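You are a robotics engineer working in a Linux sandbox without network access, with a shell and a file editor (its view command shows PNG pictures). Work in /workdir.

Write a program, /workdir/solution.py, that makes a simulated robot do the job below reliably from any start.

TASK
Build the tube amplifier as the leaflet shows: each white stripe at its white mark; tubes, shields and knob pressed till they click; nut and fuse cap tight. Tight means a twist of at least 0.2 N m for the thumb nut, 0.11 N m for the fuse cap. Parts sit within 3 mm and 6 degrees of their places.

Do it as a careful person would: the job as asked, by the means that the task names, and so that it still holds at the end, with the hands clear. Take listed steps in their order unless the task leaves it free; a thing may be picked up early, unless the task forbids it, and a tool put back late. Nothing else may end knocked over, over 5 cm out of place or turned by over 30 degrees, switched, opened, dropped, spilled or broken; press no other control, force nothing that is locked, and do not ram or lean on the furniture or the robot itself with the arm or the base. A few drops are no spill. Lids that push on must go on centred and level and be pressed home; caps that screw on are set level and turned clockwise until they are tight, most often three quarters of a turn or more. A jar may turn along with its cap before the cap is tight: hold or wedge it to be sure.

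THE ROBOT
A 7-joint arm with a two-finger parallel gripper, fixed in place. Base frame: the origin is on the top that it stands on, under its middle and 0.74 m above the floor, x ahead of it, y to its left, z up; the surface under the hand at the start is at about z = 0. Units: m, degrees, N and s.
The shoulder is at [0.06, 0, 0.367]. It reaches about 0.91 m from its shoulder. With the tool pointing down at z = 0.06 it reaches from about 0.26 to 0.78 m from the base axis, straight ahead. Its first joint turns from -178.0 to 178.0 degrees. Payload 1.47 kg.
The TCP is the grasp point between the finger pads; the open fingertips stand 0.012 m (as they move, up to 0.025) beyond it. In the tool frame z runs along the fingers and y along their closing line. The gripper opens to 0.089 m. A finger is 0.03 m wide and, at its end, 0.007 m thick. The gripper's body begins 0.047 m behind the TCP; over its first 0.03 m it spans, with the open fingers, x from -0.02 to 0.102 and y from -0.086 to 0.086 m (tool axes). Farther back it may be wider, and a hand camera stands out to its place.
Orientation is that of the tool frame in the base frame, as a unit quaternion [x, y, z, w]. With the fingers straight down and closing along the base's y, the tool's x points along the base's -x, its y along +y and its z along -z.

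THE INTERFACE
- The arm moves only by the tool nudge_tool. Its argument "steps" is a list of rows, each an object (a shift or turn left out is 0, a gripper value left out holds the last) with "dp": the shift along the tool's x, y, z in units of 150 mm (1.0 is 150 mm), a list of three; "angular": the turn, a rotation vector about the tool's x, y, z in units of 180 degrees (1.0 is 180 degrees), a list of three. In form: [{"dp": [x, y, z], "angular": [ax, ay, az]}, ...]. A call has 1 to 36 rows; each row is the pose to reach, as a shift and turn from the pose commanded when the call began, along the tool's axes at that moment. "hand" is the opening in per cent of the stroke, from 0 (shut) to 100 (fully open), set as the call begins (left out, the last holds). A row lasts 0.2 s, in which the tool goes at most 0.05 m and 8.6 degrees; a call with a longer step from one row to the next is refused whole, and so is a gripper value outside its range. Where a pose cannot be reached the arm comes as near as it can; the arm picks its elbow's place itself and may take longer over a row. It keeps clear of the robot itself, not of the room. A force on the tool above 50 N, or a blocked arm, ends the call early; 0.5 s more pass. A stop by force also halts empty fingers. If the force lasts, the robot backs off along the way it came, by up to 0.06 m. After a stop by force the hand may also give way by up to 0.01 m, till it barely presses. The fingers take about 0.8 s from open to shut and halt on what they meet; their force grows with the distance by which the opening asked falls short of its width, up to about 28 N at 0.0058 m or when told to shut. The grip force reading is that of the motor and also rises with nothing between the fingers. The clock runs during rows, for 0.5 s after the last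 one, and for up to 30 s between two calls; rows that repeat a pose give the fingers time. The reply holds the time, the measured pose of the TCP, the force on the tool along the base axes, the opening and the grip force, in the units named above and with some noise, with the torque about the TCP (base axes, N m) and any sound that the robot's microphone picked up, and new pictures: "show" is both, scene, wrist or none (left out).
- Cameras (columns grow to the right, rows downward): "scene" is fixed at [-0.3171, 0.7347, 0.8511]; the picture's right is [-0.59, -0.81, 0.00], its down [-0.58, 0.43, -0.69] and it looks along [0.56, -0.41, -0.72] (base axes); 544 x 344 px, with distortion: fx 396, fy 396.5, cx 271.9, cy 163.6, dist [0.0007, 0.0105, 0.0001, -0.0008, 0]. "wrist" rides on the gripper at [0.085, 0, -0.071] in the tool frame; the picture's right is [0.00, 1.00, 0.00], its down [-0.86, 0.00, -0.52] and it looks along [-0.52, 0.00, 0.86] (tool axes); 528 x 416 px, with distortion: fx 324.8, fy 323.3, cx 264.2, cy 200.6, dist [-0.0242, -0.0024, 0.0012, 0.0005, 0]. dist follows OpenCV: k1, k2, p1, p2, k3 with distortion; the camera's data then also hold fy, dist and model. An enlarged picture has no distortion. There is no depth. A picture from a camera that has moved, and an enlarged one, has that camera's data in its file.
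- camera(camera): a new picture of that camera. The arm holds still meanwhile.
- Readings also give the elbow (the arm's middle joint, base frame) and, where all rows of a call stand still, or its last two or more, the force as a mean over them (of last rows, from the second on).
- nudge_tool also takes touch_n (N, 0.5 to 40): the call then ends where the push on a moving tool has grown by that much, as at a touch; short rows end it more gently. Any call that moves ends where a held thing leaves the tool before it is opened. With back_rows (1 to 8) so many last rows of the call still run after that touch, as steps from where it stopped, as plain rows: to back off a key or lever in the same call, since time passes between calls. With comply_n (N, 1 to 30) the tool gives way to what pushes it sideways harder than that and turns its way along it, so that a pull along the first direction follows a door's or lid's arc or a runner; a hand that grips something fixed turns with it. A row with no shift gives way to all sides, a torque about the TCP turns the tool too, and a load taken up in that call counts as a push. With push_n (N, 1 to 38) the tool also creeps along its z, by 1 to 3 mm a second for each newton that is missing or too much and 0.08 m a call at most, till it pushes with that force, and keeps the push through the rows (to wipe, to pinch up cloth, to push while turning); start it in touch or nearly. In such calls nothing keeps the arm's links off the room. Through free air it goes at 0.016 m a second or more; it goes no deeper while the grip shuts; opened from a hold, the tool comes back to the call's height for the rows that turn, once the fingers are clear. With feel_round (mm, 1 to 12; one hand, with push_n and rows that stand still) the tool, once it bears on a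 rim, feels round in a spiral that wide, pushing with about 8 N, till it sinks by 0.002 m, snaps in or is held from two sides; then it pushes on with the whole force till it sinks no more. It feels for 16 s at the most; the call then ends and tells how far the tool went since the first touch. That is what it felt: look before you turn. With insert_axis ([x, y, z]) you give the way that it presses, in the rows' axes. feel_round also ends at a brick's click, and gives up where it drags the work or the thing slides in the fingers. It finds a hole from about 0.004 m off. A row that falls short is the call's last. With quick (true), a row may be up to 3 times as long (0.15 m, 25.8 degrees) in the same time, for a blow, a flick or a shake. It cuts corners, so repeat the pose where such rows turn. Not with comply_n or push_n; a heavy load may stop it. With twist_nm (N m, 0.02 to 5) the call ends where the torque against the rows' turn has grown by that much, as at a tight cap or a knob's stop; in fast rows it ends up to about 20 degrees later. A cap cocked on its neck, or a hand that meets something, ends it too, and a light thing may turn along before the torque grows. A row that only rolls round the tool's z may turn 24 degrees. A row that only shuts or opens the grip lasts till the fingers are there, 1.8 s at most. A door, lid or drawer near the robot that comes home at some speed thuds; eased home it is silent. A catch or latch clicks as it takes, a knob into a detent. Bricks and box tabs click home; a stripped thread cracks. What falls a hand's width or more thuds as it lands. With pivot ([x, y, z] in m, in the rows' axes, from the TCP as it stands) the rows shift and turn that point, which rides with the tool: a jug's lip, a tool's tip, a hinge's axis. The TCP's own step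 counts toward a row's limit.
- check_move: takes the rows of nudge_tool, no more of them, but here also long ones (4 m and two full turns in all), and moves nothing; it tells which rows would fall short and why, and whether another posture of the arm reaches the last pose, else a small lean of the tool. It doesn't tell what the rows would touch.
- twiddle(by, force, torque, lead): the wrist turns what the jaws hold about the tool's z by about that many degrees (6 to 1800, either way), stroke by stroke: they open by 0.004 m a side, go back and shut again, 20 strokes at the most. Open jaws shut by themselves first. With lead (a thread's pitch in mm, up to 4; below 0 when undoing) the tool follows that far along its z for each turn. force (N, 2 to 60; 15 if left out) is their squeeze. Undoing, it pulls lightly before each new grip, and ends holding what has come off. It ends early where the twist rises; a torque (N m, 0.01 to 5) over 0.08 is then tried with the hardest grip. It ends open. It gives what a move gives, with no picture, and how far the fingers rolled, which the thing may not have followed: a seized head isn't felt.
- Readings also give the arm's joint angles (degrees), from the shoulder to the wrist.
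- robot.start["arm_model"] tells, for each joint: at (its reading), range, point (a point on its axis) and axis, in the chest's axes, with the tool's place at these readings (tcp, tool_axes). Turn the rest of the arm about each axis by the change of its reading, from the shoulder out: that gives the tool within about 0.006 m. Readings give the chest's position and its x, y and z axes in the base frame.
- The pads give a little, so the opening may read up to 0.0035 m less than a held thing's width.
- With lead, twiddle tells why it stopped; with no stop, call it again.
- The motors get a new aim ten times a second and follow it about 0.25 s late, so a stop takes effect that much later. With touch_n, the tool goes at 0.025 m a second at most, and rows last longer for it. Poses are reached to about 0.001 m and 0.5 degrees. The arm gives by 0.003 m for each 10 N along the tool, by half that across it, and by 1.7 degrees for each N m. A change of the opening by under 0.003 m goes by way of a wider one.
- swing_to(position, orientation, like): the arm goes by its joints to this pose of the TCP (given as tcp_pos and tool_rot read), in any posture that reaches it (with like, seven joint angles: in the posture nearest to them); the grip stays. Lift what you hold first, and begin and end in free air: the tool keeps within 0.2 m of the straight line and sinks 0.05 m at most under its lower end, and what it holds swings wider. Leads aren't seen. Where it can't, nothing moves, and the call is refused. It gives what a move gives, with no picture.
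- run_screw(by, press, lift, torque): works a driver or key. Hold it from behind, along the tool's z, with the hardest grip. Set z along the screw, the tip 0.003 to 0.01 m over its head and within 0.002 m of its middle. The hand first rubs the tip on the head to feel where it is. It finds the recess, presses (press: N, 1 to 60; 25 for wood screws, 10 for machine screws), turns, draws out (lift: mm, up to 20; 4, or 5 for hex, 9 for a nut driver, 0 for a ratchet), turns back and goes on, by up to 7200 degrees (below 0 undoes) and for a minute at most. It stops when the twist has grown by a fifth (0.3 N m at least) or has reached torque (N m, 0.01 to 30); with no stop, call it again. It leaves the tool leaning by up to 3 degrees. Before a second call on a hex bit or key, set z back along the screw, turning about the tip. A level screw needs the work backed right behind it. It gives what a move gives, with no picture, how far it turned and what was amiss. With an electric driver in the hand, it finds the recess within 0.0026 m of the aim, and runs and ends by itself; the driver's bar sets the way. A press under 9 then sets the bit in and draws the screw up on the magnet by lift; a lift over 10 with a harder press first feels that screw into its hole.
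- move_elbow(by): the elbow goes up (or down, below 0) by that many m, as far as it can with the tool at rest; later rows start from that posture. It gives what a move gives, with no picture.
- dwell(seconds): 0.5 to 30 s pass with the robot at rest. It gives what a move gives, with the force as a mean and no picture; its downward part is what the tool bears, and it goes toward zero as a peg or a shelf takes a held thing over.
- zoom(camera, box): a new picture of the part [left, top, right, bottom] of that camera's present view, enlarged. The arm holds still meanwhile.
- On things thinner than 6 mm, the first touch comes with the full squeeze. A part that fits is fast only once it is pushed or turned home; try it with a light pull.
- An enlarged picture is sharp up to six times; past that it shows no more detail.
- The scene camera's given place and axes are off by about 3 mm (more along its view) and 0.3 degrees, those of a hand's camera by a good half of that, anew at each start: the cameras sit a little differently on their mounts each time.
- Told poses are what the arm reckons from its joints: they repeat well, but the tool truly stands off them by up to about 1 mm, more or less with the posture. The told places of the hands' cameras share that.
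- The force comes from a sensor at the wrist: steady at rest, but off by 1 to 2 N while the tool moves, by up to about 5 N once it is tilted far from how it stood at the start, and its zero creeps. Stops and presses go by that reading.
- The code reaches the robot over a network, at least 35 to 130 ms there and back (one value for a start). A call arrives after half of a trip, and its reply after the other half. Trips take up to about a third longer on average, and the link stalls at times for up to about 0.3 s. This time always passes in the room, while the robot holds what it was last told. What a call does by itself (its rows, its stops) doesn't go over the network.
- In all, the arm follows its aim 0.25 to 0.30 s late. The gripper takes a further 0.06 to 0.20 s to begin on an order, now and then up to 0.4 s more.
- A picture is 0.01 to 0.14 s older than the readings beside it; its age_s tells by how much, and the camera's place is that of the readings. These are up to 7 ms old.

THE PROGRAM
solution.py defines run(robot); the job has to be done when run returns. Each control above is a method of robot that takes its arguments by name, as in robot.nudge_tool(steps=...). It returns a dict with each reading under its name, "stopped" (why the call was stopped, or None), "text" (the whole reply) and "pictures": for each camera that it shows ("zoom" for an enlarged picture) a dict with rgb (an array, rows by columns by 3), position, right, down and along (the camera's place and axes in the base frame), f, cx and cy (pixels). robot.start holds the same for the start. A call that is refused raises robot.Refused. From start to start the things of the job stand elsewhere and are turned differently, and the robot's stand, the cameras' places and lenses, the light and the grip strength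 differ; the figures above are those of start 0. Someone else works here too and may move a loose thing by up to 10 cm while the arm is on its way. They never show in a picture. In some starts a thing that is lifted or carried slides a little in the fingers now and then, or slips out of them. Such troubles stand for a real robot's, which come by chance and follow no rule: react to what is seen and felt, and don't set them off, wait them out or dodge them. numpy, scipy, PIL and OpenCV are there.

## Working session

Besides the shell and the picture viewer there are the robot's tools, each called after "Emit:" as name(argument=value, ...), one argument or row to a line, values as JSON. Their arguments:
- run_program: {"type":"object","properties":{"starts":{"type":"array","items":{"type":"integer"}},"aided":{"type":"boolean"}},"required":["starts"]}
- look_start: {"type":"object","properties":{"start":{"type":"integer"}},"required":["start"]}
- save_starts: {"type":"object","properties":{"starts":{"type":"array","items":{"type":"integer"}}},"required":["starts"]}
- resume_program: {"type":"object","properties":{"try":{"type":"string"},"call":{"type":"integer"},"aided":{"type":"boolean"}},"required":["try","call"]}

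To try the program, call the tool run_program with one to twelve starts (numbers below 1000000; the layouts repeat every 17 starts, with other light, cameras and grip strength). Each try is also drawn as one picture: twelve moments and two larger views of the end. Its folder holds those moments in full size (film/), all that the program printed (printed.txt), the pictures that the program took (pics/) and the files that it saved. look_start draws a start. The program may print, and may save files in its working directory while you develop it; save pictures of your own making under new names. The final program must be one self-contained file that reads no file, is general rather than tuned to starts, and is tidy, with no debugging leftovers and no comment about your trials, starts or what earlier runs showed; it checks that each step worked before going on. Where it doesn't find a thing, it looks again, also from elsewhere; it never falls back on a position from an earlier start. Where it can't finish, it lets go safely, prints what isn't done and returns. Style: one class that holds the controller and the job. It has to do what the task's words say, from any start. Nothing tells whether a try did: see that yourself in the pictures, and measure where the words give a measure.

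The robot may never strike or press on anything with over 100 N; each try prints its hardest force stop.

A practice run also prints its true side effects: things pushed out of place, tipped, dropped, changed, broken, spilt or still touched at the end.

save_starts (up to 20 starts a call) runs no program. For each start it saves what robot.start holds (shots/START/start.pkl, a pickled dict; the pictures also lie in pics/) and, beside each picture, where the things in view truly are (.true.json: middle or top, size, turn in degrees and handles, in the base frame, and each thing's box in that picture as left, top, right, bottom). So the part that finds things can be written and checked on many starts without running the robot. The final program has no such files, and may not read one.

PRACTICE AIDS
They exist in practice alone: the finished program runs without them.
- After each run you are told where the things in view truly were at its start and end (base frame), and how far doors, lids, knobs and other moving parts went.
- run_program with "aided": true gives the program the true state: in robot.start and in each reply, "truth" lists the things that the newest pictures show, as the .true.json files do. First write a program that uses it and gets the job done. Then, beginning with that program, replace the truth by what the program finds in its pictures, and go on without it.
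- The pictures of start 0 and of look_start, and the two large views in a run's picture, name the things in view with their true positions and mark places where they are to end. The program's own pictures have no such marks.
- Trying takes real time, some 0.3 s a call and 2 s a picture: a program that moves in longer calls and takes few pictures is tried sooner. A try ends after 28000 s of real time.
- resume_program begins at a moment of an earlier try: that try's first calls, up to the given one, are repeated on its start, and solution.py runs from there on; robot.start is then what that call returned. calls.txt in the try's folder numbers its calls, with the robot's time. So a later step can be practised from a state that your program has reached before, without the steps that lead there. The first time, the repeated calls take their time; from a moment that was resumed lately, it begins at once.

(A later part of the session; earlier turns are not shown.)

```bash
cd /workdir && cat src/c_builder.py
```

```text
# ---------------------------------------------------------------- the controller and the job

class AmplifierBuilder:
    """Holds what is known of the table, drives the arm and works through the leaflet."""

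    def __init__(self, robot):
        self.robot = robot
        self.chassis = self.table = self.leaflet = None
        self.loose, self.fitted, self.out_of_reach = [], [], []
        self.held = self.grip = None
        self.clicked = False
        self.correction = np.eye(4)
        self.read(robot.start)

    # ------------------------------------------------------------ the arm

    def read(self, reply):
        self.reply = reply
        self.tool = shift(*reply['tcp_pos'])
        self.tool[:3, :3] = Rotation.from_quat(reply['tool_rot']).as_matrix()
        self.clicked |= any(text.startswith('heard') and 'snap' in text
                            for text in reply['text'].splitlines())
        if self.held and reply['opening'] < .3 * PARTS[self.held.kind].width:
            self.held = None
            raise RuntimeError('it slipped out of the fingers')

    @staticmethod
    def rows(origin, frames):
        return [{'dp': (step[:3, 3] / .15).tolist(),
                 'angular': (rotation_vector(step) / np.pi).tolist()}
                for step in inverse(origin) @ frames]

    @staticmethod
    def pace(path, stride, angle):
        """Frames along the path that lie at most a stride and an angle apart."""
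        steps = inverse(path[:-1]) @ path[1:]
        effort = np.maximum(length(steps[:, :3, 3]) / stride,
                            np.degrees(length(rotation_vector(steps))) / angle) + 1e-9
        total = np.r_[0, np.cumsum(effort)]
        places = np.interp(np.linspace(0, total[-1], int(total[-1]) + 2)[1:], total,
                           np.arange(len(path)))
        index = np.minimum(places.astype(int), len(steps) - 1)
        share = (places - index)[:, None]
        return (path[index] @ shift(*(share * steps[index, :3, 3]).T)
                @ spin(share * rotation_vector(steps[index])))

    def follow(self, path, stride=.04, angle=8, **options):
        """Move along a path that begins at the tool. Returns why it stopped, or None."""
        frames, origin = self.pace(np.asarray(path), stride, angle), path[0]
        for batch in np.array_split(frames, (len(frames) + 35) // 36):
            self.read(self.robot.nudge_tool(steps=self.rows(origin, batch), **options))
            origin = batch[-1]
            if self.reply['stopped']:
                return self.reply['stopped']
        return None

    def move(self, goal, stride=.03, **options):
        return self.follow([self.tool, goal], stride, **options)

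    def fingers(self, opening):
        if opening > 0:
            self.held = None
        self.read(self.robot.nudge_tool(steps=[{}], hand=percent(opening)))

    def ask(self, frames):
        """What the arm says about going through these frames from where it is."""
        try:
            return self.robot.check_move(steps=self.rows(self.tool, frames))['text']
        except self.robot.Refused:
            return ''

    def can_follow(self, path):
        frames = self.pace(np.array([self.tool, *path]), .02, 8)
        chosen = np.linspace(0, len(frames) - 1, min(len(frames), 36)).round().astype(int)
        return 'would fall short' not in self.ask(frames[chosen])

    def has_posture(self, tool):
        answer = self.ask(tool[None])
        return 'would fall short' not in answer or 'another posture of the arm reaches' in answer

    def require_reach(self, tool):
        if not self.can_follow([tool]):
            self.out_of_reach.append(tool)
            raise RuntimeError('the arm does not reach there')

    def swing(self, tool, joints):
        """Go by the joints, which also brings the elbow back up. Returns False if refused."""
        try:
            self.read(self.robot.swing_to(
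                position=tool[:3, 3].tolist(), like=joints.tolist(),
                orientation=Rotation.from_matrix(tool[:3, :3]).as_quat().tolist()))
        except self.robot.Refused:
            return False
        if self.reply['stopped']:
            raise RuntimeError('the arm met something')
        return True

    def route(self, start, goal, spheres):
        """The safest short way: up, a swing of the joints, and down. None where there is none."""
        solids = self.surroundings(self.held, margin=.035)
        for _ in range(5):
            ends = risk(np.array([start, goal]), spheres, solids, 12).max()
            if np.isfinite(ends):
                break
            spheres = spheres - [0, 0, 0, .005]
        ends = min(ends, 40)
        best = Record(cost=np.inf)
        for rise, pull, level in itertools.product((0, .04, .08, .13, .2), (0, .5, 1), (1, 0)):
            effort = 5 * rise + .6 * pull + .1 * (1 - level)
            if effort >= best.cost:
                continue
            tops = []
            for end in (start, goal):
                outward = (end[:3, 3] - SHOULDER) * [1, 1, 0]
                lift = rise + level * (max(start[2, 3], goal[2, 3]) - end[2, 3])
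                tops.append(moved(end, lift * UP + pull * (.38 * unit(outward) - outward)))
            joints = np.linspace(*map(joints_for, tops), 41)
            across = np.array([tops[0], *forward(joints[1:-1]), tops[1]])
            path = np.vstack([line(start, tops[0], 10), across, line(tops[1], goal, 10)])
            away = length(path[:, :3, 3] - start[:3, 3]) > .02
            away |= length(path[:, :3, 0] - start[:3, 0]) > .2
            wide = np.abs(joints[0] - joints[-1]).max() > 30
            cost = (effort + 2 * (wide and joints[:, 3].max() > 164)
                    + max(risk(path, spheres, solids, 12)[away].max(initial=0) - ends, 0))
            if cost < best.cost:
                best = Record(cost=cost, across=across, joints=joints, wide=wide)
        return best if np.isfinite(best.cost) else None

    def travel(self, goal, opening=None):
        """Go to a frame in free air, with the fingers set to `opening` on the way."""
        spheres = self.spheres() if opening is None else np.vstack([self.spheres(),
                                                                    hand_spheres(opening)])
        way = self.route(self.tool, goal, spheres)
        if way is None:
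            raise RuntimeError('the way is not free')
        options = {} if opening is None else {'hand': percent(opening)}
        rest = list(way.across)
        if way.wide or abs(self.reply['joint angles'][2]) > 30:
            if options or apart(self.tool, rest[0]) > .005:
                self.move(rest[0], .04, **options)
                options = {}
            chord = line(rest[0], rest[-1], 41)
            for stage in (20, 40) if length((way.across - chord)[:, :3, 3]).max() > .15 else (40,):
                if self.swing(way.across[stage], way.joints[stage]):
                    rest = list(way.across[stage + 1:])
        if rest or apart(self.tool, goal) > .005:
            self.follow([self.tool, *rest, goal], **options)
        if apart(self.tool, goal) > .015:
            self.out_of_reach.append(goal)
            raise RuntimeError('the arm did not get there')

    # ------------------------------------------------------------ the surroundings

    def surroundings(self, *without, margin=0.):
        """Everything that the arm has to keep clear of, by at least `margin` if it can."""
        solids = STAND + [solid_of(thing) for thing in self.loose + self.fitted
                          if not any(thing is other for other in without)]
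        solids += [prism(self.table, *TABLE, -.1, 0, margin=.002),
                   prism(self.table @ shift(x=TABLE[0] / 2 + .51), 1, 3, -1, 2, margin=.025),
                   prism(self.table @ shift(y=TABLE[1] / 2 + .51), 3, 1, -1, 2, margin=.025)]
        solids += chassis_solids(self.chassis)
        if self.leaflet is not None:
            card = self.leaflet @ shift(y=-.094) @ turn('x', -28)
            solids += [prism(card @ shift(y=.01), .42, .02, 0, .3, margin=.02),
                       prism(self.leaflet, .42, .19, 0, .004, margin=.004)]
        return [Record(**{**vars(solid), 'margin': max(solid.margin, margin)}) for solid in solids]

    def spheres(self):
        """The hand as it is now, with what it holds."""
        if self.held:
            return laden_spheres(PARTS[self.held.kind], self.grip)
        return hand_spheres(self.reply['opening'])

    # ------------------------------------------------------------ looking

    def picture(self, camera='wrist', point=None, size=None):
        """A whole picture, or one enlarged to show `size` round a point."""
        if point is None:
            reply = self.robot.camera(camera=camera)
        else:
            lens = Record(**{**vars(self.lens), 'into': inverse(self.tool @ CAMERA)})
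            pixel, depth = project(lens, [point])
            half = lens.size / 2 * np.clip(size / depth * lens.focal[0] / lens.size[1], 1 / 6, .99)
            centre = np.clip(pixel[0], half + .1, lens.size - half - .1)
            reply = self.robot.zoom(camera=camera, box=[*map(float, centre - half),
                                                        *map(float, centre + half)])
        return make_view(reply['pictures'][camera if point is None else 'zoom'],
                         self.correction if camera == 'wrist' else np.eye(4))

    def look_at(self, point, reach, slants=(22, 32), side=None, spread=40, without=None):
        """Bring the hand camera to a free place from which it sees the point.

        The camera stands `reach` away, toward the heading `side` where one is given.
        """
        yaw, slant, lean = map(np.ravel, np.meshgrid(np.arange(0, 360, 15.), slants,
                                                     (-25, -12, 0, 12, 25, 40)))
        outward = turn('z', heading(point - SHOULDER))
        tools = outward @ turn('y', -lean) @ inverse(outward) @ turn('z', yaw) @ turn('x', 180)
        eyes = point + reach * (turn('z', yaw) @ turn('y', slant))[:, :3, 2]
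        tools = moved(tools, eyes - (tools @ CAMERA)[:, :3, 3])
        seen = apply(inverse(tools @ CAMERA), [point])[:, 0]
        off_axis = np.degrees(np.arccos(unit(seen)[:, 2]))
        cost = risk(tools, hand_spheres(LOOKING), self.surroundings(margin=.03))
        cost += (off_axis / 20) ** 2 + (lean / 40) ** 2
        cost += np.degrees(length(rotation_vector(inverse(self.tool) @ tools))) / 120
        cost[(off_axis > 26) | (seen[:, 1] > .3 * seen[:, 2])] = np.inf
        if side is not None:
            cost += 3 * (wrap(yaw - side) / spread) ** 2
        covers, attempts = self.surroundings(without), 0
        for index in np.argsort(cost)[:min(np.isfinite(cost).sum(), 60)]:
            if blocked(point[None], eyes[index], covers)[0] or self.is_banned(tools[index]):
                continue
            try:
                self.travel(tools[index], LOOKING)
                return True
            except RuntimeError:
                attempts += 1
                if attempts == 4:
                    break
        return False

    # ------------------------------------------------------------ planning grasps

    def is_banned(self, tool):
        return any(length(moved(tool, (other - tool)[2, 3] * UP)[:3] - other[:3]).max() < .25
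                   and length((tool - other)[:2, 3]) < .02 for other in self.out_of_reach)

    def taking_costs(self, part, solids):
        spec = PARTS[part.kind]
        yaws, grasps, costs = grasp_options(spec, part.frame)
        return yaws, grasps, station_risk(part.frame @ grasps, spec, solids, HOVER, costs)

    def plans(self, part, targets, mounting):
        """Ways to take the part to one of the target frames, the best first."""
        spec, solids = PARTS[part.kind], self.surroundings(part)
        yaws, grasps, taking = self.taking_costs(part, solids)
        upright = is_upright(targets[0])
        if upright:
            taking[grasps[..., 2, 2] > .02] = np.inf
        styles = [style for style in np.argsort(taking.min(0))[:14]
                  if np.isfinite(taking[:, style].min())]
        grasps, taking = grasps[:, styles], taking[:, styles]
        if upright and not mounting:
            grasps = turn('z', yaws - yaws[taking.argmin(0)][:, None]).swapaxes(0, 1) @ grasps[
                taking.argmin(0), np.arange(len(styles))]
            taking = np.where(taking == taking.min(0), taking, np.inf)
        repeat = (spec.repeat if mounting else 0) if upright else 360
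        rise = spec.mouth - spec.home + .06 if mounting else HOVER
        needed = np.where(np.isfinite(taking) | (repeat < 360), 0., np.inf)
        placing = np.array([station_risk(target @ grasps, spec, solids, rise, needed)
                            for target in targets])
        if mounting and hasattr(spec, 'tight'):
            placing += stroke_cost(placing[0])
        fits = (yaws[:, None] - yaws) % (repeat or 10) == 0
        costs = np.where(fits[..., None], taking[:, None] + placing[:, None], np.inf)
        while costs.size and np.isfinite(costs.min()):
            which, first, second, style = np.unravel_index(costs.argmin(), costs.shape)
            yield Record(grasp=grasps[first, style], rise=rise, cost=costs.min(),
                         turn=turn('z', yaws[second] - yaws[first]), target=targets[which])
            alike = [np.abs(wrap(yaws - yaws[index])) < 25 for index in (first, second)]
            costs[which, alike[0][:, None] & alike[1], style] = np.inf

    def choose(self, part, targets, mounting=False, limit=np.inf):
        """The best plan that the arm can follow from where it is, or None."""
        spec = PARTS[part.kind]
        for plan in itertools.islice(self.plans(part, targets, mounting), 25):
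            if plan.cost > limit:
                break
            take, place = part.frame @ plan.grasp, plan.target @ plan.turn @ plan.grasp
            over = moved(take, HOVER * way_out(take)), moved(place, plan.rise * UP)
            if (not self.is_banned(take) and not self.is_banned(place)
                    and self.route(self.tool, over[0], hand_spheres(spec.width + PLAY))
                    and self.route(*over, laden_spheres(spec, inverse(plan.grasp)))
                    and self.has_posture(take) and self.has_posture(place)):
                return plan
        return None

    def free_spots(self, part, count):
        """Roomy places on the table, within easy reach."""
        ticks = np.arange(-.4, .41, .04)
        spots = apply(self.table, [[x, .8 * y, 0] for x in ticks for y in ticks])
        room = np.min([distance(spots + height * UP, solid) for solid in self.surroundings(part)
                       if solid.margin > .002 for height in (.003, .08)], 0)
        radius = length((spots - SHOULDER)[:, :2])
        worth = np.minimum(room, .13) - np.maximum(np.abs(radius - .42) - .1, 0) / 2
        chosen = []
        while len(chosen) < count and (worth.max() > .05 or not chosen):
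            chosen.append(spots[worth.argmax()])
            worth[length(spots - chosen[-1]) < .09] = -1
        return chosen

    # ------------------------------------------------------------ taking and putting down

    def take(self, part, plan):
        """Pick the part up. Returns False, with an empty hand, where it has moved meanwhile."""
        spec, before = PARTS[part.kind], part.frame
        take = part.frame @ plan.grasp
        self.travel(moved(take, HOVER * way_out(take)), spec.width + PLAY)
        self.check_place(part)
        if apart(part.frame, before) > .005:
            return False
        take = part.frame @ plan.grasp
        overlap = spec.height - spec.tips if is_upright(part.frame) else spec.width
        self.grasp(take, spec.width, overlap)
        self.held, self.grip = part, inverse(self.tool) @ part.frame
        self.grip[1, 3] -= apply(self.grip, [inverse(self.grip)[:3, 3] * UP])[0, 1]
        low = moved(self.tool, .02 * way_out(take))
        sideways = np.array([0, .015, .03])[:, None, None] * turn('z', np.arange(0, 360, 45))[:, :3, 0]
        sideways = sideways.reshape(-1, 3)
        lifts = moved(low, sideways[:, None] + np.linspace(0, HOVER - .02, 6)[:, None] * way_out(take))
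        costs = risk(lifts, self.spheres(), self.surroundings(part), 12).clip(max=50).sum(1)
        lift = lifts[np.argmin(costs + 1000 * length(sideways))]
        self.follow([self.tool, low, lift[0]], .008)
        self.move(lift[-1])
        return True

    def grasp(self, tool, width, overlap):
        """Come down round a thing and shut the fingers on it."""
        self.require_reach(tool)
        self.move(moved(tool, (overlap + .01) * way_out(tool)))
        if self.move(tool, .005, touch_n=5) and apart(self.tool, tool) > .003:
            raise RuntimeError('the fingers met something')
        self.fingers(0)
        if not max(width - .0055, .002) < self.reply['opening'] < width + .003:
            self.let_go(width + PLAY)
            raise RuntimeError('the fingers did not close on it')

    def let_go(self, opening):
        """Open the fingers and draw them up and away."""
        self.fingers(opening)
        self.move(moved(self.tool, .07 * way_out(self.tool)), .02)

    def put_down(self, target):
        part = self.held
        self.travel(moved(target, HOVER * UP) @ inverse(self.grip))
        self.check_grip()
        rest = target @ inverse(self.grip)
        self.require_reach(rest)
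        self.move(moved(rest, .016 * UP))
        self.move(moved(rest, .005 * UP))
        self.move(moved(self.tool, -.012 * UP), .0015, touch_n=2.5)
        part.frame = self.tool @ self.grip
        part.frame[2, 3] = target[2, 3]
        self.let_go(PARTS[part.kind].width + PLAY)

    def set_aside(self, part):
        """Stand the part on a free spot, or else lay it there in a handier way."""
        spots = self.free_spots(part, 5)
        stood = [shift(*spot) for spot in spots]
        lying = moved(part.frame, middle(part) * [-1, -1, 0])
        laid = [shift(*spot) @ turn('z', heading(spot - SHOULDER) - heading(lying[:3, 2]) + angle)
                @ lying for spot in spots[:2] for angle in (-110, -70, 70, 110)]
        plan = self.choose(part, stood, limit=np.inf if is_upright(part.frame) else 10)
        if plan is None and not is_upright(part.frame):
            plan = self.choose(part, laid, limit=14)
        if plan is None:
            return False
        if self.take(part, plan):
            self.put_down(plan.target @ plan.turn)
        return True

    def make_room(self, part):
        """Set aside the neighbour that is most in the way. Returns whether there was one."""
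        def cost_without(thing):
            return self.taking_costs(part, self.surroundings(part, thing))[2].min()

        near = [thing for thing in self.loose if thing is not part and thing.kind in PARTS
                and length(middle(thing) - middle(part)) < .13]
        worst = min(near, key=cost_without, default=None)
        if worst is None or not cost_without(worst) + 3 < cost_without(None):
            return False
        self.inspect(worst)
        return self.set_aside(worst)

    # ------------------------------------------------------------ mounting

    def height_over(self, target):
        """How far the held part's foot is above the target."""
        return (self.tool @ self.grip)[2, 3] - target[2, 3]

    def insert(self, part, target):
        """Lower the held part into its mount, feeling for the opening where it catches."""
        spec = PARTS[part.kind]
        mouth, home = spec.mouth - spec.home, target @ inverse(self.grip)
        self.require_reach(home)
        self.move(moved(home, (mouth + .016) * UP))
        self.move(moved(home, (mouth + .007) * UP))
        self.clicked = False
        self.follow([self.tool, moved(home, (mouth + .002) * UP), moved(home, -.002 * UP)],
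                    .002 if mouth < .03 else .004, touch_n=4)
        for push in (8, 12, 16, None):
            height = self.height_over(target)
            print('height', part.kind, round(height * 1000, 1), self.clicked)
            if height < getattr(spec, 'thread', 0) + .0025 and (
                    self.clicked or not hasattr(spec, 'clicks')):
                return
            if push:
                self.read(self.robot.nudge_tool(steps=[{}] * 3, push_n=push, feel_round=3,
                                                insert_axis=(-UP @ self.tool[:3, :3]).tolist()))
        raise RuntimeError('it does not go in')

    def free_turn(self, part, axis, depth, sense):
        """How far the hand can go round the axis from where it is, down to `depth` lower."""
        yaws = sense * np.arange(0, 361, 5.)
        tools = axis @ turn('z', yaws) @ inverse(axis) @ self.tool
        costs = risk(np.array([tools, moved(tools, -depth * UP)]),
                     hand_spheres(PARTS[part.kind].width + .008), self.surroundings(part)).max(0)
        last = np.argmax(np.r_[costs[1:] > max(5, costs[0] + 1), True])
        while last > 2 and not self.can_follow(moved(tools[:last + 1], -depth * UP)):
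            last -= 2
        return yaws[last]

    def roll(self, pivot, degrees, **options):
        """Turn the hand about the upright line through a point that rides with the tool."""
        angles = np.linspace(0, degrees, int(abs(degrees) / 8.4) + 2)[1:]
        steps = [{'angular': (UP @ self.tool[:3, :3] * angle / 180).tolist()} for angle in angles]
        self.read(self.robot.nudge_tool(steps=steps, pivot=pivot.tolist(), **options))
        return self.reply['stopped']

    def resists_a_pull(self):
        before = self.reply['contact_force'][2]
        self.move(moved(self.tool, .002 * UP))
        pull = before - self.reply['contact_force'][2]
        self.move(moved(self.tool, -.001 * UP))
        return pull > 3

    def screw(self, part, target):
        """Turn the held nut or cap clockwise, stroke by stroke, until it is tight."""
        spec = PARTS[part.kind]
        axis, depth = shift(*(self.tool @ self.grip)[:2, 3]), max(self.height_over(target), .001)
        hand = inverse(axis) @ self.tool
        pivot = apply(inverse(hand), [hand[2, 3] * UP])[0]
        ahead, behind = (self.free_turn(part, axis, depth, sense) for sense in (-1, 1))
        start, turned, share = 0., 0., np.linspace(0, 1, 60)
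        while turned < 360 * (depth / spec.pitch + 3):
            stroke = min(start - ahead, 290)
            stopped = self.roll(pivot, -stroke, comply_n=2, twist_nm=1.2 * spec.tight + .03)
            now = heading((self.tool @ inverse(hand))[:3, 0])
            stroke = (start - now + 10) % 360 - 10
            if stopped:
                for i in range(5):
                    self.roll(pivot, -1.5)
                    print('twist', self.reply['moment'], self.reply['contact_force'], heading((self.tool @ inverse(hand))[:3, 0]) - now)
                return
            if not turned and not self.resists_a_pull():
                raise RuntimeError('it does not catch the thread')
            turned += stroke
            centre = apply(self.tool, [pivot])[0]
            axis = moved(axis, .3 * (centre - axis[:3, 3]) * [1, 1, 0])
            print('stroke', round(start), round(stroke), 'turned', round(turned), 'axis', axis[:2, 3] * 1000, centre * 1000)
            self.fingers(spec.width + .008)
            angles = start - stroke + share * (behind - start + stroke)
            lower = shift(z=-min(turned / 360 * spec.pitch, depth))
            self.follow([self.tool, *(axis @ lower @ turn('z', angles[1:]) @ hand)],
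                        angle=20, quick=True)
            start = behind
            self.fingers(0)
            if abs(self.reply['opening'] - spec.width) > .004:
                raise RuntimeError('it has come off its thread')
        raise RuntimeError('it does not get tight')

    def fit(self, kind, mount):
        spec = PARTS[kind]
        part = self.locate(kind)
        for _ in range(7):
            if is_upright(part.frame):
                plan = self.choose(part, [mount_frame(self.chassis, spec, mount)], True, 16)
                if plan is None and not self.make_room(part) and not self.set_aside(part):
                    raise RuntimeError('there is no way to take it')
                if plan is not None and self.take(part, plan):
                    break
            elif not self.set_aside(part) and not self.make_room(part):
                raise RuntimeError('there is no way to take it')
            self.inspect(part)
        else:
            raise RuntimeError('there is no way to bring it there')
        self.travel(moved(plan.target @ plan.turn, plan.rise * UP) @ inverse(self.grip))
        self.check_grip()
        self.check_chassis(mount)
        target = mount_frame(self.chassis, spec, mount) @ plan.turn
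        self.insert(part, target)
        if hasattr(spec, 'tight'):
            self.screw(part, target)
        self.let_go(spec.width + PLAY)
        part.frame = target
        self.loose = [thing for thing in self.loose if thing is not part]
        self.fitted.append(part)
        self.check_seat(part)

    def draw_chassis_out(self):
        """Where the stand leaves the hand no room, draw the chassis a little away from it."""
        def swung(angle):
            return self.chassis @ shift(-.125) @ turn('z', angle) @ shift(.125)

        def in_the_way(angle):
            before, after = (chassis_solids(frame)[0] for frame in (self.chassis, swung(angle)))
            gaps = [[distance(middle(thing)[None], body)[0] for body in (before, after)]
                    for thing in self.loose]
            return [thing for thing, (first, last) in zip(self.loose, gaps)
                    if last < min(first - .003, .045 if thing.kind != 'holder' else .07)]

        angles = np.arange(0, 12, 2.2)
        costs = [mounting_cost(swung(angle)) + .5 * angle + 5 * (angle > 0)
                 + 3 * len(in_the_way(angle)) for angle in angles]
        print('slide costs', np.round(costs, 1))
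        angle = angles[np.argmin(costs)]
        if angle == 0:
            return
        for thing in in_the_way(angle):
            if thing.kind in PARTS:
                self.inspect(thing)
                self.set_aside(thing)
        frames = np.array([swung(share * angle) for share in (0, .5, 1)]) @ shift(*STUD)
        frames = frames @ turn('z', 90)
        _, grasps, costs = grasp_options(TRANSFORMER, frames[0])
        costs[1::2] = np.inf
        solids = [solid for solid in self.surroundings() if not hasattr(solid, 'transformer')]
        costs = sum(station_risk(frame @ grasps, TRANSFORMER, solids, HOVER, costs)
                    for frame in frames)
        print('drag cost', costs.min())
        if not np.isfinite(costs.min()):
            return
        tools = frames @ grasps[np.unravel_index(costs.argmin(), costs.shape)]
        self.travel(moved(tools[0], HOVER * UP), TRANSFORMER.width + PLAY)
        self.grasp(tools[0], TRANSFORMER.width, .04)
        self.follow([tools[0], *moved(tools, .003 * UP)], .003)
        self.move(moved(self.tool, (tools[-1] - self.tool)[2, 3] * UP))
        self.let_go(TRANSFORMER.width + PLAY)
        self.chassis = swung(angle)

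    def build(self):
        self.survey()
        try:
            self.draw_chassis_out()
        except RuntimeError as trouble:
            print(f'slide: {trouble}')
        self.calibrate()
        for kind, spec in PARTS.items():
            for mount in spec.mounts:
                for _ in range(3):
                    try:
                        self.fit(kind, mount)
                        break
                    except RuntimeError as trouble:
                        print(f'{kind}: {trouble}')
                        self.recover()

    def recover(self):
        self.move(moved(self.tool, max(.25 - self.tool[2, 3], .02) * UP), .02)
        if self.held:
            part = self.held
            spots = self.free_spots(part, 5)
            targets = np.array([shift(*spot) @ turn('z', yaw) for spot in spots
                                for yaw in range(0, 360, 30)])
            costs = station_risk(targets @ inverse(self.grip), PARTS[part.kind],
                                 self.surroundings(part), HOVER)
            self.put_down(targets[costs.argmin()])


def run(robot):
    AmplifierBuilder(robot).build()
```

```bash
cd /workdir && cat src/y_aided.py src/y_collect.py src/z_log.py dev/mk.sh dev/data.py dev/mall.sh
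```

```text
KIND={'transformer cover':'cover','thumb nut':'thumb nut','fuse block':'block','fuse':'fuse','fuse cap':'fuse cap','amplifier knob':'knob','tall vacuum tube':'tall tube','short vacuum tube':'short tube','tube shield':'shield','tube holder':'holder'}
def true_frame(t):
    k=KIND.get(t['name']); c=np.array(t['centre'])
    if k in PARTS and t['tilt']>45:
        return shift(*c)@turn('z',t['yaw']-90)@turn('y',t['tilt'])@shift(z=-PARTS[k].height/2)
    mark=getattr(PARTS.get(k),'mark',0)
    return shift(c[0],c[1],max(t['foot_top_z'][0],0))@turn('z',t['yaw']+mark)
class Dev(AmplifierBuilder):
    def absorb(s):
        for t in s.robot.truth:
            if t['name']=='amplifier chassis': s.chassis=shift(*t['centre'][:2])@turn('z',t['yaw']); continue
            if t['name']=='leaflet': s.leaflet=true_frame(t); continue
            k=KIND[t['name']]; c=np.array(t['centre'])
            if s.held and s.held.kind==k and length(c-s.tool[:3,3])<.06: continue
            if any(f.kind==k and length(middle(f)-c)<.03 for f in s.fitted): continue
            same=[p for p in s.loose if p.kind==k and p is not s.held]
            near=min(same,key=lambda p:length(middle(p)-c),default=None)
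            count=len(PARTS[k].mounts) if k in PARTS else 1
            have=len([p for p in s.loose+s.fitted if p.kind==k])
            if near is not None and (length(middle(near)-c)<.03 or have>=count):
                if length(middle(near)-c)>.01: print('MOVED',k,middle(near),c)
                near.frame=true_frame(t)
            elif have<count: s.loose.append(Record(kind=k,frame=true_frame(t)))
    def picture(s,*a,**k):
        v=super().picture(*a,**k); s.absorb(); return v
    def survey(s):
        s.lens=make_view(s.robot.start['pictures']['wrist'])
        s.absorb(); views=[make_view(s.robot.start['pictures']['scene'])]
        s.table=find_table(views,s.chassis)
        s.move(moved(s.tool,(.42-s.tool[2,3])*UP))
        home=turn('z',heading(s.chassis[:3,3]-SHOULDER)); home=moved(home@shift(.32,0,.42)@turn('x',180),SHOULDER*[1,1,0])
        if not s.swing(home,joints_for(home)): print('NO HOME')
        for x,y in ((0,.03),(-.29,.14),(-.29,-.14),(.28,.14),(.28,-.1)):
            if s.look_at(apply(s.table,[[x,y,.06]])[0],.4,(10,22)): views.append(s.picture())
            else: print('NO VIEW',x,y)
            if y==-.14:
                views.append(s.picture('scene')); s.table=find_table(views,s.chassis)
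        s.table=find_table(views,s.chassis)
        print([(p.kind,p.frame[:3,3]) for p in s.loose])
    def calibrate(s):
        c=apply(s.chassis,[[-.05,.003,.063]])[0]
        for side in (-110,0,110):
            if s.look_at(c,.21,(25,),side=heading(c-SHOULDER)+side): s.picture('wrist',c,.16); s.picture()
    def locate(s,kind):
        c=[p for p in s.loose if p.kind==kind]
        if not c: raise RuntimeError('not found')
        part=max(c,key=lambda p:p.frame[2,2]); print('=====',kind,part.frame[:3,3],'upright' if part.frame[2,2]>.7 else 'lying')
        s.inspect(part); return part
    def inspect(s,part):
        s.subject=part.kind; side=None
        for i in range(3 if 'tube' in part.kind and part.frame[2,2]>.7 else 1):
            if s.look_at(middle(part),.19,side=side,without=part): s.picture('wrist',middle(part),PARTS[part.kind].height*.7+.05)
            else: print('NO LOOK')
            side=heading(s.tool[:3,0])+120
    def check_place(s,part):
        s.picture('wrist',middle(part),PARTS[part.kind].height*.7+.05)
    def check_grip(s):
        s.picture('wrist',apply(s.tool@s.grip,[[0,0,PARTS[s.held.kind].height/2]])[0],PARTS[s.held.kind].height*.8+.04)
        print('grip',[t for t in s.robot.truth if KIND.get(t['name'])==s.held.kind and length(t['centre']-s.tool[:3,3])<.06],apply(s.tool@s.grip,[[0,0,PARTS[s.held.kind].height/2]])[0])
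    def check_chassis(s,mount):
        s.picture()
    def check_seat(s,part):
        s.picture()
        print('seat',[(t['centre'],t['yaw'],t['tilt']) for t in s.robot.truth if KIND.get(t['name'])==part.kind and length(t['centre']-middle(part))<.04],middle(part),heading(s.chassis[:3,0]))
    def recover(s):
        super().recover()
        c=[p for p in s.loose if p.kind==s.subject]
        s.picture('scene')
        if s.look_at(s.chassis[:3,3],.4,(10,22)): s.picture()
    def choose(s,part,targets,mounting=False,limit=np.inf):
        p=super().choose(part,targets,mounting,limit)
        print('plan', '' if mounting else 'stand' if is_upright(targets[0]) else 'lay', '' if mounting else part.kind, '%.1f/%.0f'%(p.cost,np.degrees(np.arccos(np.clip(-p.grasp[2,2],-1,1)))) if p else None); return p
class Dev(Dev):
    def survey(s):
        s.lens=make_view(s.robot.start['pictures']['wrist'])
        s.absorb(); views=[make_view(s.robot.start['pictures']['scene'])]
        s.table=find_table(views,s.chassis)
        s.move(moved(s.tool,(.42-s.tool[2,3])*UP))
        home=turn('z',heading(s.chassis[:3,3]-SHOULDER)); home=moved(home@shift(.32,0,.42)@turn('x',180),SHOULDER*[1,1,0])
        if not s.swing(home,joints_for(home)): print('NO HOME')
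        views.append(s.picture()); views.append(s.picture('scene'))
        s.table=find_table(views,s.chassis)
    def sweep(s):
        for x,y in ((-.12,.14),(-.14,-.12),(-.35,-.17),(-.33,0),(-.33,.19),(.1,.14),(.33,.21),(.34,.04),(.28,-.1)):
            if s.look_at(apply(s.table,[[x,y,.03]])[0],.36,(8,16,24)): s.picture()
            else: print('NO VIEW',x,y)
    def inspect(s,part):
        s.subject=part.kind; side=None; tube='tube' in part.kind and part.frame[2,2]>.7
        for i in range(3 if tube else 2 if part.kind in('fuse','tall tube','short tube') else 1):
            if s.look_at(middle(part),.22 if tube else .19,(35,45) if tube else (22,32),side=side,without=part): s.picture('wrist',middle(part),PARTS[part.kind].height*.7+.05)
            else: print('NO LOOK',part.kind)
            side=heading(s.tool[:3,0])+120
    def build(s):
        s.survey(); s.calibrate(); s.sweep()
        for part in sorted([p for p in s.loose if p.kind in PARTS],key=lambda p:heading(apply(inverse(s.table),[middle(p)])[0]-apply(inverse(s.table),[SHOULDER])[0])):
            s.inspect(part)


# ===== development harness =====
import pickle, time
class Logged:
    def __init__(s, robot):
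        s.r = robot; s.Refused = robot.Refused; s.start = robot.start; s.n = 0; s.truth = robot.start.get('truth', []); s.pics = []; s.owner = None
    def __getattr__(s, name):
        def call(**k):
            import inspect
            who = '/'.join([f.function for f in inspect.stack(0)[1:7] if f.function not in ('follow', 'call', 'build', 'run', 'picture', '<module>', '_run_code', 'run_path', '_run_module_code', 'move')][:3][::-1])
            s.n += 1
            try: r = getattr(s.r, name)(**k)
            except s.Refused as e:
                print(s.n, who, name, 'REFUSED', str(e)[:200]); raise
            extra = [l[:170] for l in r['text'].split('\n') if l and not l.startswith(('time_s', 'tcp_pos', 'tool_rot', 'contact_force', 'moment', 'opening', 'finger_force', 'joint', 'elbow', 'chest', 'stops so', 'truth', 'mean f', 'pic'))]
            if name in ('camera', 'zoom'):
                s.truth = r.get('truth', []); o = s.owner
                p = list(r['pictures'].values())[0]
                s.pics.append(dict(n=s.n, who=who, pic={a: b for a, b in p.items() if a != 'rgb'}, camera=k['camera'], truth=s.truth, tool=o.tool.copy(), opening=o.reply['opening'], held=o.held and o.held.kind, grip=o.grip, q=o.reply['joint angles'],
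                                   subject=getattr(o, 'subject', None), state=pickle.dumps(dict(chassis=o.chassis, table=o.table, leaflet=o.leaflet, loose=o.loose, fitted=o.fitted, correction=o.correction))))
                print(s.n, who, name)
            elif name == 'check_move':
                print(s.n, who, 'check', extra)
            else:
                print(s.n, who, len(k.get('steps', [])), {a: (round(b, 2) if isinstance(b, float) else b) for a, b in k.items() if a not in ('steps', 'insert_axis')} or '', 't%.0f' % r['time_s'], 'p', *np.round(np.array(r['tcp_pos']) * 1000, 1), 'F', *r['contact_force'], 'Mz', r['moment'][2], 'o%.1f' % (1000 * r['opening']), 'q', *np.round(r['joint angles']).astype(int), extra or '')
            return r
        return call
    def save(s):
        pickle.dump(s.pics, open('pics.pkl', 'wb'))
def run(robot):
    np.set_printoptions(precision=4, suppress=True, linewidth=200)
    log = Logged(robot)
    b = globals().get('Dev', AmplifierBuilder)(log); log.owner = b
    import contextlib
    try:
        with open('log.txt', 'w') as f, contextlib.redirect_stdout(f): b.build()
    finally:
        print(*[l[:150] for l in open('log.txt') if l[0].isalpha() and not l.startswith(('plan', 'grip', 'see'))][:12], sep='', end='')
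        log.save(); print('cpu', time.process_time(), 'calls', log.n, 'pics', len(log.pics), 'robot time', b.reply['time_s'])
#!/bin/bash
cd /workdir/src; f="a_geometry.py b_vision.py c_builder.py"; for x in "$@"; do f="$f $x"; done; cat $f > /workdir/solution.py; python3 -m py_compile /workdir/solution.py && wc -l /workdir/solution.py
import pickle,glob,cv2,numpy as np,json,os,sys
def run_pics(name):
    run=glob.glob('/workdir/runs/%s*'%name)[0]
    P=pickle.load(open(run+'/pics.pkl','rb'))
    fs=sorted([f for f in glob.glob(run+'/pics/*.png') if not os.path.basename(f).startswith('000')],key=lambda f:int(os.path.basename(f).split('_')[0]))
    assert len(fs)==len(P),(len(fs),len(P))
    for p,f in zip(P,fs): p['file']=f; p['run']=os.path.basename(run)
    return P
def picture(p): return {**p['pic'],'rgb':cv2.imread(p['file'])[...,::-1].copy()}
def allpics(pattern='016_*'):
    return [p for r in sorted(glob.glob('/workdir/runs/'+pattern)) if os.path.exists(r+'/pics.pkl') for p in run_pics(os.path.basename(r))]
def overlay(S,view,form,frame,gam=.6,im=None,col=(0,255,0)):
    if im is None:
        rgb=np.exp(view.tone[...,2:]+np.dstack([view.tone[...,0]+.15,0*view.limit,view.tone[...,1]-.3]))-8; im=(255*(rgb/np.percentile(rgb,99.5)).clip(0,1)**gam).astype(np.uint8)[...,::-1].copy()
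        im[view.limit<.01]//=2; im[...,0][view.limit<.01]+=60
    if form is None: return im
    e=S.apply(S.inverse(frame),[view.frame[:3,3]])[0]
    if form.is_round: frame=frame@S.turn('z',S.heading(e)); e=S.apply(S.inverse(frame),[view.frame[:3,3]])[0]
    p,t,n1,n2=np.split(form.edges,4,1); ok=(S.dot(e-p,n1)>0)|(S.dot(e-p,n2)>0); t=S.unit(t)*.0008
    a=S.project(view,S.apply(frame,p-t))[0]; b=S.project(view,S.apply(frame,p+t))[0]
    for u,v in zip(a[ok],b[ok]):
        if np.abs(u).max()<5000: cv2.line(im,tuple(np.int32(u*16)),tuple(np.int32(v*16)),col,1,cv2.LINE_AA,4)
    return im
_wood={}
def view_of(S,p,P,calibrated=True,hand=True):
    if p['run'] not in _wood:
        q=[x for x in P if x['run']==p['run'] and x['camera']=='wrist'][0]; v=S.make_view(picture(q),S.told_frame(q['pic'])); st=pickle.loads(q['state'])
        g=S.apply(st['table'],[[x,y,0] for x in np.arange(-.45,.45,.01) for y in np.arange(-.2,.2,.01)])
        c=S.sample(v.tone,S.project(v,g)[0],np.nan); c=c[np.isfinite(c[:,0])]; c=c[c[:,1]<np.percentile(c[:,1],50)]; _wood[p['run']]=np.median(c,0)[:2]
    cal=pickle.load(open('/workdir/dev/cal.pkl','rb')).get(p['run']) if calibrated and p['camera']=='wrist' else None
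    F=S.told_frame(p['pic'])
    if p['camera']=='wrist': F=p['tool']@S.CAMERA@(cal[0] if cal else np.eye(4))
    v=S.make_view(picture(p),F,_wood[p['run']])
    if p['camera']=='wrist' and hand: S.mask_hand(v,p['tool'],p['opening'])
    return v

def subject_truth(S,p,v,k=None):
    k=k or p['subject']; c=[t for t in p['truth'] if S.KIND.get(t['name'])==k]
    if not c: return None
    if p['held']: return min(c,key=lambda t:S.length(t['centre']-p['tool'][:3,3]))
    return min(c,key=lambda t:S.length(S.project(v,[t['centre']])[0][0]-v.size/2))
cd /workdir; export OMP_NUM_THREADS=1 OPENBLAS_NUM_THREADS=1; timeout 500 python3 dev/mock.py 0 1 2 3 4 5 6 7 8 > /tmp/m1 2>&1 & timeout 500 python3 dev/mock.py 9 10 11 12 13 14 15 16 > /tmp/m2 2>&1; wait; cat /tmp/m1 /tmp/m2 | sed 's/  */ /g; s/plan //g'
```

```bash
cd /workdir && cat dev/mock.py dev/cal.py dev/w4.py dev/w14.py dev/w15.py dev/w16.py
```

```text
import sys,io,contextlib,time,copy; sys.path.insert(0,'/workdir'); sys.path.insert(0,'/workdir/dev')
import solution as S
from solution import *
from cam import start
from truth import truth
import pickle,os
class Mock:
    class Refused(Exception): pass
    def __init__(s,k):
        s.start=start(k); s.truth=truth(k)
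        if os.path.exists('/workdir/dev/full.pkl'): s.truth=pickle.load(open('/workdir/dev/full.pkl','rb')).get(k,s.truth)
        s.T=shift(*s.start['tcp_pos']); s.T[:3,:3]=Rotation.from_quat(s.start['tool_rot']).as_matrix(); s.o=.089; s.t=0; s.b=None; s.turns=0
    def rep(s,stopped=None,text=''):
        return dict(tcp_pos=s.T[:3,3].tolist(),tool_rot=Rotation.from_matrix(s.T[:3,:3]).as_quat().tolist(),opening=s.o,stopped=stopped,text=text,time_s=s.t,pictures={**s.start['pictures'],'zoom':s.start['pictures']['wrist']},contact_force=[0,0,0],moment=[0,0,.5 if stopped else 0],**{'joint angles':[0]*7})
    def nudge_tool(s,steps,hand=None,**k):
        assert 0<len(steps)<=36
        if hand is not None:
            s.o=hand*.00089
            if hand==0: s.o=PARTS[s.b.subject].width if hasattr(s.b,'subject') else .063
        T0=s.T; prev=np.eye(4)
        for r in steps:
            D=shift(*(np.array(r.get('dp',[0,0,0]))*.15))@spin(np.array(r.get('angular',[0,0,0]))*np.pi)
            e=inverse(prev)@D; assert length(e[:3,3])<.05; prev=D; s.T=T0@D; s.t+=.2
        s.t+=.6
        if 'push_n' in k: return s.rep(text='heard: snap')
        if 'twist_nm' in k:
            s.turns+=len(steps)*16
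            if s.turns>500: s.turns=0; return s.rep('twist')
        return s.rep()
    def swing_to(s,position,orientation,like):
        s.T=shift(*position); s.T[:3,:3]=Rotation.from_quat(orientation).as_matrix(); s.t+=3
        e=apart(forward(np.array([like]))[0],s.T)
        if e>.005 or abs(like[6])>175 or abs(like[4])>175 or abs(like[2])>40: print('IK',round(e,3),np.round(like))
        return s.rep()
    def check_move(s,steps): return s.rep(text='ok')
    def camera(s,**k): return s.rep()
    zoom=camera
class M(Dev):
    def absorb(s):
        if s.chassis is None: super().absorb()
    def check_grip(s): pass
    def survey(s):
        S.find_table=lambda v,c: pickle.load(open('/workdir/dev/tables.pkl','rb'))[s.k]
        super().survey()
        for b in [p for p in s.loose if p.kind=='block']:
            if not any(p.kind=='fuse' for p in s.loose): s.loose.append(Record(kind='fuse',frame=b.frame))
    def check_seat(s,p): pass
    def locate(s,kind):
        s.subject=kind
        if not any(p.kind==kind for p in s.loose): s.loose.append(Record(kind=kind,frame=shift(*s.free_spots(None,1)[0])))
        return super().locate(kind)
if __name__=='__main__':
  for k in map(int,sys.argv[1:]):
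    r=Mock(k); b=M(r); b.k=k; r.b=b; t=time.time(); f=io.StringIO()
    with contextlib.redirect_stdout(f): b.build()
    L=[l for l in f.getvalue().split('\n')[1:] if not l.startswith(('[','height','stroke'))]
    txt=' '.join((l.split('[')[0] if l[:3]=='===' else l).replace('===== ','| ').replace('plan cost ','').replace(' tilt ','/') for l in L)
    import re
    st=[l.split() for l in f.getvalue().split('\n') if l.startswith('stroke')]
    txt=txt.replace('thumb ','').replace(' tube','').replace('fuse cap','cap'); txt=re.sub(r'drag cost (\d+\.\d)\d*',r'drag \1',txt); txt=txt[:520]+' strokes '+' '.join(sorted({'%d'%(int(a[1])-int(a[2])) for a in st if a[1]!='0'}))
    print(k,'%.0fs cpu, %.0f robot'%(time.time()-t,r.t),txt,flush=True)
import sys; sys.path[:0]=['/workdir','/workdir/dev']
from data import *; from solution import *; import solution as S, time
np.set_printoptions(precision=2,suppress=True,linewidth=200)
cal=pickle.load(open('dev/cal.pkl','rb'))
for run in sorted(os.path.basename(r) for a in sys.argv[1:] for r in glob.glob('runs/'+a)):
    P=run_pics(run); Q=[p for p in P if p['camera']=='wrist' and any(w in p['who'] for w in('survey','sweep','calib'))]
    st=pickle.loads(Q[-1]['state']); t0=time.time()
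    K,C=camera_correction([view_of(S,p,P,False) for p in Q],st['chassis']@shift(.002,-.002)); d=inverse(st['chassis'])@C
    print(run,K[:3,3]*1000,np.degrees(rotation_vector(K)),'chassis',d[:2,3]*1000,'%.2f'%heading(d[:3,0]),'vs old',(C-cal[run][1])[:2,3]*1000,'%.1fs'%(time.time()-t0)); cal[run]=(K,C)
pickle.dump(cal,open('dev/cal.pkl','wb'))
import sys; sys.path[:0]=['/workdir','/workdir/dev']
from data import *; import mont; from solution import *; import solution as S, time, collections
np.set_printoptions(precision=2,suppress=True,linewidth=200)
cal=pickle.load(open('dev/cal.pkl','rb'))
def load(run):
    P=run_pics(run); Q=[p for p in P if ('survey' in p['who'] or 'sweep' in p['who']) and p['camera']=='wrist']
    st=pickle.loads(Q[-1]['state']); T=list({(t['name'],tuple(np.round(t['centre'],2))):t for p in Q for t in p['truth']}.values())
    V=[view_of(S,p,P) for p in Q]; C=cal[run][1]
    card=st['leaflet']@shift(y=-.094)@turn('x',-28)
    sol=STAND+chassis_solids(C)+[prism(card@shift(y=.002),.42,.004,0,.3)]
    for v in V: mask_solids(v,sol)
    return st,T,V,C
if __name__=='__main__':
  res={}
  for run in sorted(os.path.basename(r) for r in glob.glob('runs/'+sys.argv[1])):
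    st,T,V,C=load(run)
    def grid(step):
        g=np.array([[x,y,0] for x in np.arange(-.48,.481,step) for y in np.arange(-.4,.401,step)]); pl=apply(st['table'],g)
        ok=distance(pl+.02*UP,chassis_solids(C)[0])>.008
        ok&=distance(pl,prism(st['leaflet'],.42,.19,-.1,.1))>.003
        return pl[ok]
    pl=grid(.004); print(run)
    for k,ly in [('holder',0),('block',0),('cover',0),('thumb nut',0),('fuse cap',0),('knob',0),('shield',0),('short tube',0),('tall tube',0),('tall tube',1),('short tube',1)]:
        t0=time.time(); p=pl if k in PARTS else grid(.008 if k=='holder' else .005)
        if k=='tall tube' and not ly: p=p[:0]
        c=detect(k,ly,p,V,10)
        if 'tube' in k and not ly: c+=detect(k,ly,apply(holder.frame,np.c_[np.array(HOLES)/1000,[.005]*4]),V,4)
        c.sort(key=lambda r:-r.scores[0]-.3*r.scores[1])
        if k=='holder': holder=c[0]
        tr=[t for t in T if KIND.get(t['name'])==k and (t['tilt']>45)==ly]; txt=''; nf=0
        for r in c:
            m=middle(r); near=min([t for t in T if t['name']!='fuse'],key=lambda t:length((t['centre']-m)[:2])); d=length((near['centre']-m)[:2])*1000
            r.good=near in tr and d<8; r.near=KIND.get(near['name'],'') if d<40 else ''
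            if r.good: txt+=' OK(%.2f %.2f d%.0f)'%(*r.scores,d); tr.remove(near)
            elif nf<3: nf+=1; txt+=' x(%.2f %.2f %s)'%(*r.scores,r.near[:5])
        res[run,k,ly]=c
        print('  %-10s %d %.1fs'%(k,ly,time.time()-t0),txt,'MISSED'*len(tr))
  pickle.dump(res,open('dev/x/cand_%s.pkl'%sys.argv[1][:3],'wb'))
import sys; sys.path[:0]=['/workdir','/workdir/dev']
from data import *; import mont; from solution import *; import solution as S, collections
np.set_printoptions(precision=1,suppress=True,linewidth=200)
P=allpics('016*'); out=[];labs=[]; R=collections.defaultdict(list)
for p in P:
    if 'check_grip' in p['who']:
        v=view_of(S,p,P); k=p['held']; F0=p['tool']@p['grip']; form=SHAPES[k]
        t=subject_truth(S,p,v,k)
        if t is None or length(t['centre']-apply(F0,[PARTS[k].height/2*UP])[0])>.012: continue
        st=np.array([moved(F0,p['tool'][:3,:3]@d) for d in ([.003,0,0],[-.003,0,0],[0,0,.004],[0,0,-.003])])
        F,sc=refine(form,st,[v],[.002,0,.002,0,2,0],(.002,.001,.0005,.0003),p['tool']); i=sc[0].argmax()
        G,sg=refine(form,F[i][None],[v],[.0005,.0005,.0005,0,0,0],(.0005,.0003),p['tool'])
        H,sh=refine(form,st,[v],[.002,0,.002,0,0,0],(.002,.001,.0005,.0003),p['tool']); j=sh[0].argmax()
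        d=lambda A:p['tool'][:3,:3].T@(A-F0)[:3,3]*1000; pit=np.degrees(rotation_vector(F[i]@inverse(F0))@p['tool'][:3,1])
        tr=p['tool'][:3,:3].T@(t['centre']-apply(F0,[PARTS[k].height/2*UP])[0])*1000
        R[k].append('%s tilt %2.0f | %.2f xz %s pitch %4.1f spread %.1f | fixed %.2f %s | y %.1f | truth %s'%(p['run'][-2:],np.degrees(np.arccos(min(1,-p['grip'][2,2]))),sc[0,i],d(F[i])[::2],pit,np.sort([apart(f,F[i]) for f in F])[2]*1000,sh[0,j],d(H[j])[::2],d(G[0])[1],tr))
        if len(R[k]) in (1,) or (k[0] in 't' and len(R[k])==3): out.append(overlay(S,v,form,F[i])); labs.append(k)
for k in R: print(k); print(*['   '+l for l in R[k][:9]],sep='\n')
mont.mont(out,cols=4,scale=.75,labels=labs)
import sys; sys.path[:0]=['/workdir','/workdir/dev']
from data import *; import mont; from solution import *; import solution as S, collections
np.set_printoptions(precision=1,suppress=True,linewidth=200)
P=allpics('016*'); R=collections.defaultdict(list); cal=pickle.load(open('dev/cal.pkl','rb')); E={}
for p in P:
    if 'calib' in p['who']: E[p['run']]=(cal[p['run']][1]-pickle.loads(p['state'])['chassis'])[:2,3]*1000
    if 'check_grip' in p['who'] and p['held']!='fuse':
        v=view_of(S,p,P); k=p['held']; F0=p['tool']@p['grip']; form=SHAPES[k]
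        t=subject_truth(S,p,v,k)
        if t is None or length(t['centre']-apply(F0,[PARTS[k].height/2*UP])[0])>.002: continue
        G,sg=refine(form,F0[None],[v],[.002,.002,.002,0,0,0],(.002,.001,.0005,.0003),p['tool'])
        y=p['tool'][:3,1]; told=make_view(picture(p)).frame
        R[p['run']].append([*y[:2],y@(G[0]-F0)[:3,3]*1000,y@(t['centre']-apply(F0,[PARTS[k].height/2*UP])[0])*1000,*(inverse(p['tool'])@told)[:3,3]*1000])
for r,a in R.items():
    a=np.array(a); A=np.c_[a[:,:2],np.ones(len(a))]; x=np.linalg.lstsq(A,a[:,2],rcond=None)[0]; x2=np.linalg.lstsq(A,a[:,3],rcond=None)[0]
    print(r,len(a),'chassis vision-truth',E[r],'| hand: vision-told: base xy, tool y',x,'rms %.2f'%(A@x-a[:,2]).std(),'| truth-told',x2,'| told cam in tool',a[:,4:].mean(0),a[:,4:].std(0))
import sys; sys.path[:0]=['/workdir','/workdir/dev']
from data import *; from solution import *; import solution as S, collections
np.set_printoptions(precision=2,suppress=True,linewidth=200)
cal=pickle.load(open('dev/cal.pkl','rb'))
for run in sorted(cal)[:14]:
    P=[p for p in run_pics(run) if p['camera']=='wrist']; A=[];b=[];A2=[];b2=[]
    for p in P:
        F=shift(*p['pic']['position']); F[:3,:3]=np.column_stack([p['pic'][k] for k in('right','down','along')]); N=p['tool']@CAMERA
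        A.append(np.c_[np.eye(3),N[:3,:3]]); b.append((F-N)[:3,3]*1000); b2.append(np.degrees(rotation_vector(F@inverse(N))))
    A=np.vstack(A); o=[]
    for y in (np.hstack(b),np.hstack(b2)):
        x=np.linalg.lstsq(A,y,rcond=None)[0]; o+=['base',x[:3],'cam',x[3:],'rms %.2f |'%(A@x-y).std()]
    st=pickle.loads(P[8]['state'])
    print(run[-2:],*o,'chassis',(cal[run][1]-st['chassis'])[:2,3]*1000)
```

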